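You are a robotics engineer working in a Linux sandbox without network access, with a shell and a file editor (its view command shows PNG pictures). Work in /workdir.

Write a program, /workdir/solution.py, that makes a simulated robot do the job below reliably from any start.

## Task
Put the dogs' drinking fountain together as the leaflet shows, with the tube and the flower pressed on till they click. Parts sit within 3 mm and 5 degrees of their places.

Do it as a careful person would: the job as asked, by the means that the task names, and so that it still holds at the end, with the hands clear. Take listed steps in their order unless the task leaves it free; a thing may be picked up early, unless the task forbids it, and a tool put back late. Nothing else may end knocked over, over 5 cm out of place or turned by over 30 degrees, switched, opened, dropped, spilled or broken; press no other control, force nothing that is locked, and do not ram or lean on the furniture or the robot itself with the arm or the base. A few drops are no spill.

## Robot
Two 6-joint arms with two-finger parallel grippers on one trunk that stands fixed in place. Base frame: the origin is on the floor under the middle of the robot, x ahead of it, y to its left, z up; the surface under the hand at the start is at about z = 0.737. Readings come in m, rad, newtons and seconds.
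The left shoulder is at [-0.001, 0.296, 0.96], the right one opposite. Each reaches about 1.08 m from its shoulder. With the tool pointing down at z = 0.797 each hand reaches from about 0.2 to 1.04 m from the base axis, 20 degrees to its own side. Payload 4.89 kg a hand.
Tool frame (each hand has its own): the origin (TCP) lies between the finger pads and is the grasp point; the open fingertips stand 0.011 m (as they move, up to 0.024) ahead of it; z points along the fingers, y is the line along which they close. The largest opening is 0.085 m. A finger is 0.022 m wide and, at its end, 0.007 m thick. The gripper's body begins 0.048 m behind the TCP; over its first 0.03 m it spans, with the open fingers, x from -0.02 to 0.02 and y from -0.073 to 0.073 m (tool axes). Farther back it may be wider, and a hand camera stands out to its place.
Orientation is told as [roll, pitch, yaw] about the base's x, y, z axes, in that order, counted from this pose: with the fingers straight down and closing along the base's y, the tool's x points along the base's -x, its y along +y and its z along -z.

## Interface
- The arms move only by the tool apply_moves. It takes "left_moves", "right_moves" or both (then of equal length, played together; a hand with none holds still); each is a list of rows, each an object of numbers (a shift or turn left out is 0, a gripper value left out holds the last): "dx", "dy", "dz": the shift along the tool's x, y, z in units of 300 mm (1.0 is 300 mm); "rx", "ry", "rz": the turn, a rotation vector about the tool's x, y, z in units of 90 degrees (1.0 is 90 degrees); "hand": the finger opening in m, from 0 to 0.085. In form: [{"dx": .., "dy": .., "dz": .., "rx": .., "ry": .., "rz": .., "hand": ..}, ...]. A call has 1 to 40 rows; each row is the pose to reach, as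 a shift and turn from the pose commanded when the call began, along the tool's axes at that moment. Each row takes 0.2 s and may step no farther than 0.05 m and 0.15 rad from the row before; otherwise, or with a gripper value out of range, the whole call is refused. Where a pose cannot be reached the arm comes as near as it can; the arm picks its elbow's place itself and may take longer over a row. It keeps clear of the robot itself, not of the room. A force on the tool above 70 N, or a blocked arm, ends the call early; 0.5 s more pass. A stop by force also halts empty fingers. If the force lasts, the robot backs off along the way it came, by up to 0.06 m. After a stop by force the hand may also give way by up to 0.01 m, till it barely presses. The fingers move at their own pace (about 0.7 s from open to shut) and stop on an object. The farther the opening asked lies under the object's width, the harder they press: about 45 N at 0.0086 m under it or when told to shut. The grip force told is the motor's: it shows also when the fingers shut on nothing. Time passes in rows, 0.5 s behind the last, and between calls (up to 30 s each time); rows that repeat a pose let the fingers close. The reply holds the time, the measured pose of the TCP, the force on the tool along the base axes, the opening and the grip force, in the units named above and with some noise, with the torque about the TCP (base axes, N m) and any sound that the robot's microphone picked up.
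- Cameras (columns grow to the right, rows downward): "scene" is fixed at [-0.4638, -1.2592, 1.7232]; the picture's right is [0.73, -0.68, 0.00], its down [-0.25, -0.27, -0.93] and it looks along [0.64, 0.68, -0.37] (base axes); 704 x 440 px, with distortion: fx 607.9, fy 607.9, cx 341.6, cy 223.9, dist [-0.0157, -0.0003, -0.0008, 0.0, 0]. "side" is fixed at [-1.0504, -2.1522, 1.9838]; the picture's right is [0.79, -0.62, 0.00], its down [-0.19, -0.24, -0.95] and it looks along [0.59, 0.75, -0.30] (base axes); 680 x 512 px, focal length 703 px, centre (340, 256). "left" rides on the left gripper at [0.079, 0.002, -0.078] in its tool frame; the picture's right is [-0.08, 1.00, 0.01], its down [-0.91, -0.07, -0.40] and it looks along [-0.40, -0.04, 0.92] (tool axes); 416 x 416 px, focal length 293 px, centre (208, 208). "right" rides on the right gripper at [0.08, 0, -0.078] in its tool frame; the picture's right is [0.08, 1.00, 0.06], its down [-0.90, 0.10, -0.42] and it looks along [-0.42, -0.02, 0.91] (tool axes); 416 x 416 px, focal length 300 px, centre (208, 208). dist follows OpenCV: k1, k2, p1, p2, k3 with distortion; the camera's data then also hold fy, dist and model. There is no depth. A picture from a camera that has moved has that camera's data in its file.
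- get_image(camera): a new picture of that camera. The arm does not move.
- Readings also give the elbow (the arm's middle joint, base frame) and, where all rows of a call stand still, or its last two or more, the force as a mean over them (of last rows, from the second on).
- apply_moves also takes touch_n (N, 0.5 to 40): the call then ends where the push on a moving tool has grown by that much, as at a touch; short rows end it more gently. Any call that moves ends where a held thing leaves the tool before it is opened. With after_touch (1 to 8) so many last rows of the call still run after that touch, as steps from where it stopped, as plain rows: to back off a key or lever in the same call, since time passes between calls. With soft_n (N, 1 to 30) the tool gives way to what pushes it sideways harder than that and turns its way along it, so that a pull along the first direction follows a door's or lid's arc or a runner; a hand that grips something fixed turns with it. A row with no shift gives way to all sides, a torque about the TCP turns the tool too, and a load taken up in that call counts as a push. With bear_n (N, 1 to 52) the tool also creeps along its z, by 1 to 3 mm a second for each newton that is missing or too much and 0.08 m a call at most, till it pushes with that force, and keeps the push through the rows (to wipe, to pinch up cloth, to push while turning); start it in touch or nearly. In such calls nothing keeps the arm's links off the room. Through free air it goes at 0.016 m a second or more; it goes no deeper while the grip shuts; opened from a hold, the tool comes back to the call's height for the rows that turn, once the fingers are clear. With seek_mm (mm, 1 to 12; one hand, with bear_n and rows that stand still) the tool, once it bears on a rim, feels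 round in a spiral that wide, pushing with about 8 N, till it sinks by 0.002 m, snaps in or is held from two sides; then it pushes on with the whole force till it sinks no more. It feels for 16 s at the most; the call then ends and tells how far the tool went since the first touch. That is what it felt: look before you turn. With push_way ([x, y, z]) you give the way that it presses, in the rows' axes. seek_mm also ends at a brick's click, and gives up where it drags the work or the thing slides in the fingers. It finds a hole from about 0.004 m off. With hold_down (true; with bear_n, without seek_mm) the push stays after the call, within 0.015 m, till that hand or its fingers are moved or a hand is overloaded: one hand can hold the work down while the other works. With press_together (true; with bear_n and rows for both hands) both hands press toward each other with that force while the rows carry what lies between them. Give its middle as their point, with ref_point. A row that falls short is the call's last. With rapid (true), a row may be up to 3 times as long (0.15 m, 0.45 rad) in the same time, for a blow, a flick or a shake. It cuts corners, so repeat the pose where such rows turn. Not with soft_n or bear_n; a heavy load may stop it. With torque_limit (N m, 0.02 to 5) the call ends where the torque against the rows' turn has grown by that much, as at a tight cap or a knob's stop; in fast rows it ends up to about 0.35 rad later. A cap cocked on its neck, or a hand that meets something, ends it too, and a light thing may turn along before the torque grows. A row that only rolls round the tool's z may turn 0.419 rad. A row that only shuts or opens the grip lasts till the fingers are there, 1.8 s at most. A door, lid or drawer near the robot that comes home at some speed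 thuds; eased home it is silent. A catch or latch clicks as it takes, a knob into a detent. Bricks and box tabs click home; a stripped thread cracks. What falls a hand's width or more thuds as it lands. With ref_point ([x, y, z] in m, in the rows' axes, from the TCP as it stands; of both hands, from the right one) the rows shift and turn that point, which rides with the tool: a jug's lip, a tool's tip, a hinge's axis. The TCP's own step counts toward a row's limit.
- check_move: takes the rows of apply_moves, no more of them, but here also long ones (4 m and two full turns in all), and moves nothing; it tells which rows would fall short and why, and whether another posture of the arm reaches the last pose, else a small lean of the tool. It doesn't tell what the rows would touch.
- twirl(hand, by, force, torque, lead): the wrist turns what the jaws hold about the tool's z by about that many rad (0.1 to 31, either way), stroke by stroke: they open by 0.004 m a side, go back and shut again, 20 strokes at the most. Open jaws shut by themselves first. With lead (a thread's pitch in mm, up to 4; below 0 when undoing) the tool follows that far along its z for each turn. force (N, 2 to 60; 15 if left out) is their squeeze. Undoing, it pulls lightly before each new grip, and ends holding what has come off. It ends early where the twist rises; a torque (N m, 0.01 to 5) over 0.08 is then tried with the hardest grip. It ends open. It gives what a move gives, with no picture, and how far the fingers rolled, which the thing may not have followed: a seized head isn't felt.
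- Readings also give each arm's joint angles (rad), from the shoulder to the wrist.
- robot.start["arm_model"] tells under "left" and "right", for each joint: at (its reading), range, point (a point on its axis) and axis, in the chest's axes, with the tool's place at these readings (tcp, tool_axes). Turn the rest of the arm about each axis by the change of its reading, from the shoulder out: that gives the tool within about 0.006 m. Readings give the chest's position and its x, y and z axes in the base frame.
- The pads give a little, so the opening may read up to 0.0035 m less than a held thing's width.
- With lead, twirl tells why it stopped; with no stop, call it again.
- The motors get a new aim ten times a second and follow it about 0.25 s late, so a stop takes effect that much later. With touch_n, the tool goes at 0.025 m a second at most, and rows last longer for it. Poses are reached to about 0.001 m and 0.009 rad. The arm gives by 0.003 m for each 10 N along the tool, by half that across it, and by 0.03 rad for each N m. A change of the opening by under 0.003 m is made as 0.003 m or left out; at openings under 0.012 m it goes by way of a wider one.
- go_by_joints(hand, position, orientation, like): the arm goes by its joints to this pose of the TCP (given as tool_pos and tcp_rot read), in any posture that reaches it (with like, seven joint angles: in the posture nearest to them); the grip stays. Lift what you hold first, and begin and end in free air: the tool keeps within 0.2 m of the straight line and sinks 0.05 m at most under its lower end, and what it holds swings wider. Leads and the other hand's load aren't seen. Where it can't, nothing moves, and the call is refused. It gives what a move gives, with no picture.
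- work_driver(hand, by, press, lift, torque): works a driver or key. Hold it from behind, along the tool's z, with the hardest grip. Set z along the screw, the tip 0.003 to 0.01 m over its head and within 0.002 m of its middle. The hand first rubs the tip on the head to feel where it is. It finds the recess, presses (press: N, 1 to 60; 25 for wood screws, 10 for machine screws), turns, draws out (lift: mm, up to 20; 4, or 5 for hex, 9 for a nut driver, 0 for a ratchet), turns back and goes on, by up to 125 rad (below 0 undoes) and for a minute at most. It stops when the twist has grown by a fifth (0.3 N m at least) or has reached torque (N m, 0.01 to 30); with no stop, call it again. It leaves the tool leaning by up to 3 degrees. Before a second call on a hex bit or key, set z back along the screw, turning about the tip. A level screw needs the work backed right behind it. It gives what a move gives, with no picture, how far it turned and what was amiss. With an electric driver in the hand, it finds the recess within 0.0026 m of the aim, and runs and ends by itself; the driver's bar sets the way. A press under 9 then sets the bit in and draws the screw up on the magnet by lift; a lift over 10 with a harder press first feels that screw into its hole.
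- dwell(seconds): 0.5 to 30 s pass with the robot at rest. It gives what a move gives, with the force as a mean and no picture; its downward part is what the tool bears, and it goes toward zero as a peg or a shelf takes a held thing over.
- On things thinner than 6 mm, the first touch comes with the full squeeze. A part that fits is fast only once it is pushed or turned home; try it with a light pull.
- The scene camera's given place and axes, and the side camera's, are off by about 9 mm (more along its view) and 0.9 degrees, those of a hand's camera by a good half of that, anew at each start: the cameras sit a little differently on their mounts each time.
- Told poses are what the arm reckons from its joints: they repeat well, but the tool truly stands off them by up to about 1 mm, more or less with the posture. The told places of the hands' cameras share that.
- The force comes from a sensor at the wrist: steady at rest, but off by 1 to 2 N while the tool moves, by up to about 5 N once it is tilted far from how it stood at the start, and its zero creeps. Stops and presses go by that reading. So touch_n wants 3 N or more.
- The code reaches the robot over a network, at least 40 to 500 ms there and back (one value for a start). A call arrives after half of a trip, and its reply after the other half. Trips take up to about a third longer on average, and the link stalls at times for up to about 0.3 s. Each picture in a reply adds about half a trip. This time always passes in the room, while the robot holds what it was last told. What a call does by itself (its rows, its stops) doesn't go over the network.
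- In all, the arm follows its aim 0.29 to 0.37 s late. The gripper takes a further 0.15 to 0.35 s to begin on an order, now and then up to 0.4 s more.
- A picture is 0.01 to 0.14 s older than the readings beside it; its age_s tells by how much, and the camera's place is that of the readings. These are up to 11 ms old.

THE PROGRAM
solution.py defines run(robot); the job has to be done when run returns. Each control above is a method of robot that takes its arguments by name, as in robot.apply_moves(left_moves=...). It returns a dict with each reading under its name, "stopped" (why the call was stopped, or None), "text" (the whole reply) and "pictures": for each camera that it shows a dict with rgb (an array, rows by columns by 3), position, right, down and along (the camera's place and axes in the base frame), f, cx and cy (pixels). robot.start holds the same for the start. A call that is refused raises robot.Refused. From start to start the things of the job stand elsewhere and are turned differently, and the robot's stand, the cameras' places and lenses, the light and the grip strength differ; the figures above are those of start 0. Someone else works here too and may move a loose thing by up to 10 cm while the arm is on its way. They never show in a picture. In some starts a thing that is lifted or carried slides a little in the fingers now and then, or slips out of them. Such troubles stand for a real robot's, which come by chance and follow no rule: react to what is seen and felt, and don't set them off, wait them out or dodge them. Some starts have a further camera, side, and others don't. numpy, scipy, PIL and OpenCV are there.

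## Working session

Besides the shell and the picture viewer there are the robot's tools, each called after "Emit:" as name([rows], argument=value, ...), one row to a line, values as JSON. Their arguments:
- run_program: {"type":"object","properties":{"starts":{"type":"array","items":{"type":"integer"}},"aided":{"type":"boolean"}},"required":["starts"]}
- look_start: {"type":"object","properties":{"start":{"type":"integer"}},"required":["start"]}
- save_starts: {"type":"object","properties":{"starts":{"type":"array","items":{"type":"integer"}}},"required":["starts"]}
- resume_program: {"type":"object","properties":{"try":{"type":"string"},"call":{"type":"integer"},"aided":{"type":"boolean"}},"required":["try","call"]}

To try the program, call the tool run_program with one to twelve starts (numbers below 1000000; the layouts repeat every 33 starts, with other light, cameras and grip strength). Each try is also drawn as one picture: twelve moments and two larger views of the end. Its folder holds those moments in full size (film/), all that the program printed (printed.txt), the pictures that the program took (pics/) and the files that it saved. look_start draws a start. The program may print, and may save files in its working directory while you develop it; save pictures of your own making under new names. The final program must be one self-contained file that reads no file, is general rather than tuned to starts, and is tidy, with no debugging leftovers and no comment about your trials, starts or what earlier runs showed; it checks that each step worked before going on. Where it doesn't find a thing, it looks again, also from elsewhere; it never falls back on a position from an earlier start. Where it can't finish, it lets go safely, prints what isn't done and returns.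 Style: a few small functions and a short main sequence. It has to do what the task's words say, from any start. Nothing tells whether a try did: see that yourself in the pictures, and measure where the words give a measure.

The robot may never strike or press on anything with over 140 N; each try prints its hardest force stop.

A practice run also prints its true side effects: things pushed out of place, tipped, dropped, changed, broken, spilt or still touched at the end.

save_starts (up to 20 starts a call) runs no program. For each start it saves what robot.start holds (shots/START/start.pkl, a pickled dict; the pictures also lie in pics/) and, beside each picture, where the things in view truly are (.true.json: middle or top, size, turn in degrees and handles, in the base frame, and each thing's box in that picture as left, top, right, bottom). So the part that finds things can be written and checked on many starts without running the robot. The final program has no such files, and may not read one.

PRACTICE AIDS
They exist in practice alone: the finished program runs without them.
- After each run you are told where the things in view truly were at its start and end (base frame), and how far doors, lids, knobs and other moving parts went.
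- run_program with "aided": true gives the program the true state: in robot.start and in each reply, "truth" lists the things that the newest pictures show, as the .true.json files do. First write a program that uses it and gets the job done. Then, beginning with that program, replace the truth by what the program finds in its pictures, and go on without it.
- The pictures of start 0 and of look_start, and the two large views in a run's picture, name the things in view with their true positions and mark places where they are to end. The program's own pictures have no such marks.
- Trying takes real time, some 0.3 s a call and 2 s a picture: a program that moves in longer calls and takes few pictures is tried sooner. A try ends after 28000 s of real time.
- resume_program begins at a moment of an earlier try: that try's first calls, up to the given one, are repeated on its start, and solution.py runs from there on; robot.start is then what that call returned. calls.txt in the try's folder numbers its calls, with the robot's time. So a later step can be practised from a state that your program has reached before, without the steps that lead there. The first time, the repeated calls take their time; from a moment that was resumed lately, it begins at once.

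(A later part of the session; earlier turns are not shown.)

Emit:
run_program(starts=[256,257,258,259,260,261,262,263,264])

```text
start 256: the program ran to its end; ended at 386 s after 187 calls; force stops 0; side effects: none; picture: runs/047_start256/film.png
truly, at the start (base frame, m): fountain basin middle [0.777, -0.026, 0.778], turned -63.0 degrees; fountain pump middle [0.728, 0.181, 0.768], turned -46.0 degrees; foam sleeve middle [0.733, 0.284, 0.758], turned -20.0 degrees; filter holder middle [0.856, 0.27, 0.76], turned -30.0 degrees; carbon cartridge middle [0.585, -0.294, 0.747], turned 48.0 degrees; drinking dish middle [0.863, -0.256, 0.762], turned 68.0 degrees; riser tube middle [0.949, -0.357, 0.787], turned 5.0 degrees; flower spout middle [0.675, -0.303, 0.752], turned -109.0 degrees; spout parts board middle [0.845, -0.281, 0.747], turned -77.0 degrees; pump parts board middle [0.823, 0.251, 0.744], turned -88.0 degrees
truly, at the end (base frame, m): fountain basin middle [0.777, -0.026, 0.778], turned -63.0 degrees; fountain pump middle [0.777, -0.027, 0.766], turned -63.0 degrees; foam sleeve middle [0.778, -0.027, 0.765], turned -47.0 degrees; filter holder middle [0.778, -0.026, 0.799], turned -53.0 degrees; carbon cartridge middle [0.777, -0.027, 0.798], turned 67.0 degrees; drinking dish middle [0.777, -0.027, 0.827], turned 82.0 degrees; riser tube middle [0.777, -0.027, 0.817], turned 21.0 degrees; flower spout middle [0.777, -0.027, 0.862], turned -89.0 degrees
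The fountain is complete.

start 257: the program ran to its end; ended at 337 s after 192 calls; force stops 0; side effects: none; picture: runs/047_start257/film.png
truly, at the start (base frame, m): fountain basin middle [0.804, 0.078, 0.784], turned 35.0 degrees; fountain pump middle [0.616, 0.33, 0.774], turned 86.0 degrees; foam sleeve middle [0.662, 0.415, 0.764], turned -104.0 degrees; filter holder middle [0.744, 0.308, 0.766], turned -1.0 degrees; carbon cartridge middle [0.767, -0.242, 0.761], turned -85.0 degrees; drinking dish middle [0.844, -0.142, 0.768], turned -177.0 degrees; riser tube middle [0.925, -0.242, 0.793], turned -172.0 degrees; flower spout middle [0.55, -0.15, 0.758], turned 53.0 degrees; pump parts board middle [0.719, 0.341, 0.75], turned -105.0 degrees; spout parts board middle [0.834, -0.161, 0.753], turned -86.0 degrees
truly, at the end (base frame, m): fountain basin middle [0.804, 0.078, 0.784], turned 35.0 degrees; fountain pump middle [0.804, 0.078, 0.772], turned 73.0 degrees; foam sleeve middle [0.804, 0.078, 0.771], turned -133.0 degrees; filter holder middle [0.804, 0.077, 0.805], turned -17.0 degrees; carbon cartridge middle [0.804, 0.078, 0.804], turned -69.0 degrees; drinking dish middle [0.804, 0.078, 0.833], turned -162.0 degrees; riser tube middle [0.804, 0.078, 0.823], turned -141.0 degrees; flower spout middle [0.804, 0.078, 0.868], turned 30.0 degrees
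The fountain is complete.

start 258: the program ran to its end; ended at 473 s after 225 calls; force stops 0; side effects: none; picture: runs/047_start258/film.png
truly, at the start (base frame, m): fountain basin middle [0.892, -0.213, 0.786], turned -104.0 degrees; fountain pump middle [0.783, 0.041, 0.776], turned -32.0 degrees; foam sleeve middle [0.774, 0.116, 0.766], turned 96.0 degrees; filter holder middle [0.874, -0.423, 0.768], turned 82.0 degrees; carbon cartridge middle [0.641, -0.413, 0.755], turned 91.0 degrees; drinking dish middle [0.91, 0.087, 0.77], turned 41.0 degrees; riser tube middle [0.894, -0.55, 0.795], turned -124.0 degrees; flower spout middle [0.756, -0.402, 0.768], turned 10.0 degrees; pump parts board middle [0.873, 0.064, 0.752], turned -80.0 degrees
truly, at the end (base frame, m): fountain basin middle [0.892, -0.212, 0.786], turned -103.0 degrees; filter holder middle [0.891, -0.212, 0.807], turned 100.0 degrees; carbon cartridge middle [0.89, -0.212, 0.806], turned 94.0 degrees; drinking dish middle [0.892, -0.212, 0.835], turned 21.0 degrees; riser tube middle [0.891, -0.212, 0.825], turned -108.0 degrees; flower spout middle [0.891, -0.212, 0.871], turned 30.0 degrees
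Trouble: the cartridge is not where it was
The fountain is complete.

start 259: the program ran to its end; ended at 446 s after 232 calls; force stops 0; side effects: none; picture: runs/047_start259/film.png
truly, at the start (base frame, m): fountain basin middle [0.883, -0.118, 0.785], turned -107.0 degrees; fountain pump middle [0.792, 0.079, 0.775], turned -61.0 degrees; foam sleeve middle [0.807, 0.246, 0.765], turned 154.0 degrees; filter holder middle [0.912, 0.139, 0.767], turned 72.0 degrees; carbon cartridge middle [0.581, -0.32, 0.755], turned 25.0 degrees; drinking dish middle [0.839, -0.34, 0.769], turned -123.0 degrees; riser tube middle [0.86, -0.457, 0.794], turned -129.0 degrees; flower spout middle [0.633, -0.422, 0.759], turned 165.0 degrees; pump parts board middle [0.882, 0.16, 0.751], turned -90.0 degrees; spout parts board middle [0.818, -0.363, 0.754], turned -94.0 degrees
truly, at the end (base frame, m): fountain basin middle [0.883, -0.118, 0.785], turned -107.0 degrees; fountain pump middle [0.883, -0.118, 0.773], turned -76.0 degrees; filter holder middle [0.883, -0.118, 0.806], turned 59.0 degrees; carbon cartridge middle [0.883, -0.118, 0.805], turned 37.0 degrees; drinking dish middle [0.883, -0.119, 0.834], turned -111.0 degrees; riser tube middle [0.883, -0.118, 0.825], turned -98.0 degrees; flower spout middle [0.883, -0.118, 0.87], turned 149.0 degrees
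The fountain is complete.

start 260: the program ran to its end; ended at 504 s after 267 calls; force stops 0; side effects: none; picture: runs/047_start260/film.png
truly, at the start (base frame, m): fountain basin middle [0.873, -0.276, 0.788], turned -106.0 degrees; fountain pump middle [0.819, -0.025, 0.778], turned 12.0 degrees; foam sleeve middle [0.923, 0.087, 0.768], turned 177.0 degrees; filter holder middle [0.947, -0.052, 0.77], turned -108.0 degrees; carbon cartridge middle [0.726, -0.569, 0.765], turned -10.0 degrees; drinking dish middle [0.855, -0.535, 0.772], turned -83.0 degrees; riser tube middle [0.888, -0.645, 0.797], turned -146.0 degrees; flower spout middle [0.637, -0.415, 0.762], turned -61.0 degrees; spout parts board middle [0.84, -0.539, 0.757], turned -115.0 degrees
truly, at the end (base frame, m): fountain basin middle [0.873, -0.276, 0.788], turned -106.0 degrees; fountain pump middle [0.874, -0.277, 0.776], turned -5.0 degrees; foam sleeve middle [0.873, -0.277, 0.775], turned 75.0 degrees; filter holder middle [0.874, -0.277, 0.809], turned -117.0 degrees; carbon cartridge middle [0.873, -0.277, 0.808], turned 22.0 degrees; drinking dish middle [0.874, -0.277, 0.837], turned -22.0 degrees; riser tube middle [0.874, -0.277, 0.827], turned -116.0 degrees; flower spout middle [0.874, -0.277, 0.873], turned -31.0 degrees
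Trouble: the fingers missed the foam sleeve
Trouble: stopped in row 7 (right hand): the held thing left the tool; the commanded pose is now the measured one
The fountain is complete.

start 261: the program ran to its end; ended at 379 s after 210 calls; force stops 0; side effects: none; picture: runs/047_start261/film.png
truly, at the start (base frame, m): fountain basin middle [0.751, -0.06, 0.775], turned -12.0 degrees; fountain pump middle [0.746, 0.127, 0.765], turned 107.0 degrees; foam sleeve middle [0.759, 0.287, 0.755], turned 36.0 degrees; filter holder middle [0.818, -0.282, 0.757], turned -148.0 degrees; carbon cartridge middle [0.713, -0.423, 0.752], turned 142.0 degrees; drinking dish middle [0.852, 0.196, 0.759], turned -110.0 degrees; riser tube middle [0.858, -0.386, 0.784], turned -41.0 degrees; flower spout middle [0.495, -0.232, 0.749], turned -42.0 degrees; spout parts board middle [0.791, -0.326, 0.744], turned -82.0 degrees; pump parts board middle [0.821, 0.202, 0.741], turned -94.0 degrees
truly, at the end (base frame, m): fountain basin middle [0.75, -0.06, 0.775], turned -12.0 degrees; foam sleeve middle [0.751, -0.061, 0.762], turned 9.0 degrees; filter holder middle [0.75, -0.061, 0.796], turned -134.0 degrees; carbon cartridge middle [0.75, -0.061, 0.795], turned 158.0 degrees; drinking dish middle [0.751, -0.061, 0.824], turned -142.0 degrees; riser tube middle [0.751, -0.061, 0.814], turned -27.0 degrees; flower spout middle [0.751, -0.061, 0.859], turned -30.0 degrees
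Trouble: the cartridge is not where it was
The fountain is complete.

start 262: the program ran to its end; ended at 389 s after 189 calls; force stops 0; side effects: none; picture: runs/047_start262/film.png
truly, at the start (base frame, m): fountain basin middle [0.822, -0.019, 0.781], turned -105.0 degrees; fountain pump middle [0.826, 0.18, 0.771], turned 71.0 degrees; foam sleeve middle [0.837, 0.323, 0.761], turned 115.0 degrees; filter holder middle [0.9, -0.236, 0.763], turned 157.0 degrees; carbon cartridge middle [0.671, -0.312, 0.75], turned 90.0 degrees; drinking dish middle [0.939, 0.24, 0.765], turned 39.0 degrees; riser tube middle [0.963, -0.316, 0.79], turned -156.0 degrees; flower spout middle [0.671, -0.229, 0.755], turned -10.0 degrees; spout parts board middle [0.884, -0.252, 0.75], turned -75.0 degrees; pump parts board middle [0.904, 0.246, 0.747], turned -100.0 degrees
truly, at the end (base frame, m): fountain basin middle [0.822, -0.019, 0.781], turned -105.0 degrees; fountain pump middle [0.821, -0.02, 0.769], turned 57.0 degrees; foam sleeve middle [0.822, -0.019, 0.768], turned 100.0 degrees; filter holder middle [0.822, -0.019, 0.802], turned 174.0 degrees; carbon cartridge middle [0.821, -0.018, 0.801], turned 135.0 degrees; drinking dish middle [0.822, -0.019, 0.83], turned 25.0 degrees; riser tube middle [0.821, -0.02, 0.82], turned -141.0 degrees; flower spout middle [0.821, -0.02, 0.865], turned -31.0 degrees
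The fountain is complete.

start 263: the program ran to its end; ended at 378 s after 215 calls; force stops 0; side effects: none; picture: runs/047_start263/film.png
truly, at the start (base frame, m): fountain basin middle [0.876, -0.296, 0.781], turned -23.0 degrees; fountain pump middle [0.874, -0.013, 0.771], turned 64.0 degrees; foam sleeve middle [0.846, -0.104, 0.761], turned 4.0 degrees; filter holder middle [0.969, -0.083, 0.763], turned -38.0 degrees; carbon cartridge middle [0.529, -0.468, 0.751], turned -110.0 degrees; drinking dish middle [0.793, -0.554, 0.765], turned 101.0 degrees; riser tube middle [0.834, -0.678, 0.79], turned -104.0 degrees; flower spout middle [0.675, -0.51, 0.763], turned 33.0 degrees; spout parts board middle [0.77, -0.57, 0.75], turned -96.0 degrees
truly, at the end (base frame, m): fountain basin middle [0.876, -0.296, 0.781], turned -23.0 degrees; fountain pump middle [0.876, -0.296, 0.769], turned 64.0 degrees; foam sleeve middle [0.876, -0.296, 0.768], turned -15.0 degrees; filter holder middle [0.876, -0.296, 0.802], turned -52.0 degrees; carbon cartridge middle [0.876, -0.296, 0.801], turned -112.0 degrees; drinking dish middle [0.876, -0.297, 0.83], turned 124.0 degrees; riser tube middle [0.876, -0.296, 0.821], turned -74.0 degrees; flower spout middle [0.876, -0.296, 0.866], turned 31.0 degrees
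Trouble: stopped in row 6 (right hand): the held thing left the tool; the commanded pose is now the measured one
The fountain is complete.

start 264: the program ran to its end; ended at 711 s after 346 calls; force stops 0; side effects: none; picture: runs/047_start264/film.png
truly, at the start (base frame, m): fountain basin middle [0.839, -0.239, 0.785], turned -98.0 degrees; fountain pump middle [0.817, 0.03, 0.775], turned -174.0 degrees; foam sleeve middle [0.842, 0.139, 0.765], turned 84.0 degrees; filter holder middle [0.937, 0.063, 0.767], turned -175.0 degrees; carbon cartridge middle [0.694, -0.533, 0.762], turned 73.0 degrees; drinking dish middle [0.832, -0.474, 0.769], turned -107.0 degrees; riser tube middle [0.841, -0.6, 0.794], turned -127.0 degrees; flower spout middle [0.618, -0.371, 0.759], turned 145.0 degrees; spout parts board middle [0.784, -0.487, 0.754], turned -108.0 degrees
truly, at the end (base frame, m): fountain basin middle [0.84, -0.239, 0.785], turned -98.0 degrees; fountain pump middle [0.84, -0.239, 0.773], turned -164.0 degrees; foam sleeve middle [0.84, -0.239, 0.772], turned -14.0 degrees; filter holder middle [0.84, -0.239, 0.806], turned -157.0 degrees; carbon cartridge middle [0.841, -0.24, 0.805], turned 88.0 degrees; drinking dish middle [0.84, -0.239, 0.834], turned -95.0 degrees; riser tube middle [0.84, -0.239, 0.825], turned -104.0 degrees; flower spout middle [0.84, -0.239, 0.87], turned 150.0 degrees
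Trouble: stopped in row 5 (right hand): the held thing left the tool; the commanded pose is now the measured one
Trouble: the foam sleeve has slipped; putting the foam sleeve back
Trouble: the foam sleeve has to be taken anew
Trouble: stopped in row 7 (right hand): the held thing left the tool; the commanded pose is now the measured one
Trouble: stopped in row 6 (right hand): the held thing left the tool; the commanded pose is now the measured one
The fountain is complete.
```

```bash
cd /workdir; python - <<'E'
import cv2,numpy as np,glob
ims=[]
for r,s in [(46,244),(46,245),(46,247),(46,250),(47,258),(47,259),(47,261),(47,264)]:
    pick=None
    for f in sorted(glob.glob('runs/%03d_start%d/pics/*.png'%(r,s))):
        if 'scene' in f or 'side' in f: continue
        im=cv2.imread(f); h=cv2.cvtColor(im,cv2.COLOR_BGR2HSV)
        blue=((h[...,0]>92)&(h[...,0]<120)&(h[...,1]>90)&(h[...,2]>40)).astype(np.uint8)
        n,lab,st,c=cv2.connectedComponentsWithStats(blue)
        if n<2: continue
        k=1+st[1:,4].argmax()
        if st[k,4]<9000: continue
        m=np.zeros_like(blue); cv2.fillConvexPoly(m,cv2.convexHull(np.argwhere(lab==k)[:,::-1].astype(np.int32)),1)
        yel=(h[...,0]>18)&(h[...,0]<40)&(h[...,1]>130)&(m>0)
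        if yel.sum()>250: pick=(f,im,st[k])
    f,im,b=pick; cx,cy=b[0]+b[2]//2,b[1]+b[3]//2; R=max(b[2],b[3])//2+15
    im=cv2.resize(cv2.getRectSubPix(im,(int(2*R),int(2*R)),(float(cx),float(cy))),(320,320))
    cv2.putText(im,'%d %s'%(s,f.split('/')[-1][:3]),(5,20),0,0.6,(0,255,255),2); ims.append(im)
cv2.imwrite('/tmp/inner.png',np.vstack([np.hstack(ims[:4]),np.hstack(ims[4:])]))
E
cmp solution.py runs/047_start264/solution.py && echo same
for k in "left the tool\|has slipped" "not where it was" "missed"; do echo "$k: $(grep -l "$k" runs/04[567]_start*/printed.txt | sed 's/.*start//; s/\/.*//' | tr '\n' ' ')"; done; grep -h "left the tool" runs/04[567]_start*/printed.txt | wc -l; grep -l "fountain is complete" runs/04[567]_start*/printed.txt | wc -l
```

```text
same
left the tool\|has slipped: 234 235 239 240 243 252 260 263 264 
not where it was: 232 234 235 240 241 243 244 247 251 258 261 
missed: 260 
13
33
```

View /tmp/inner.png

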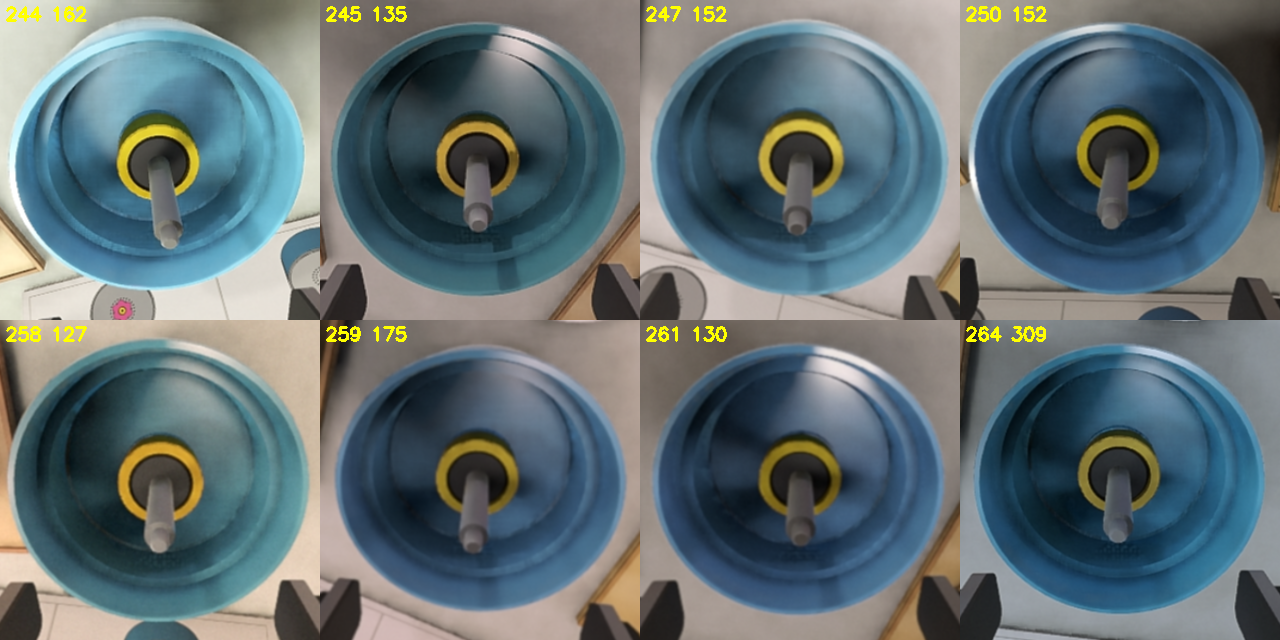

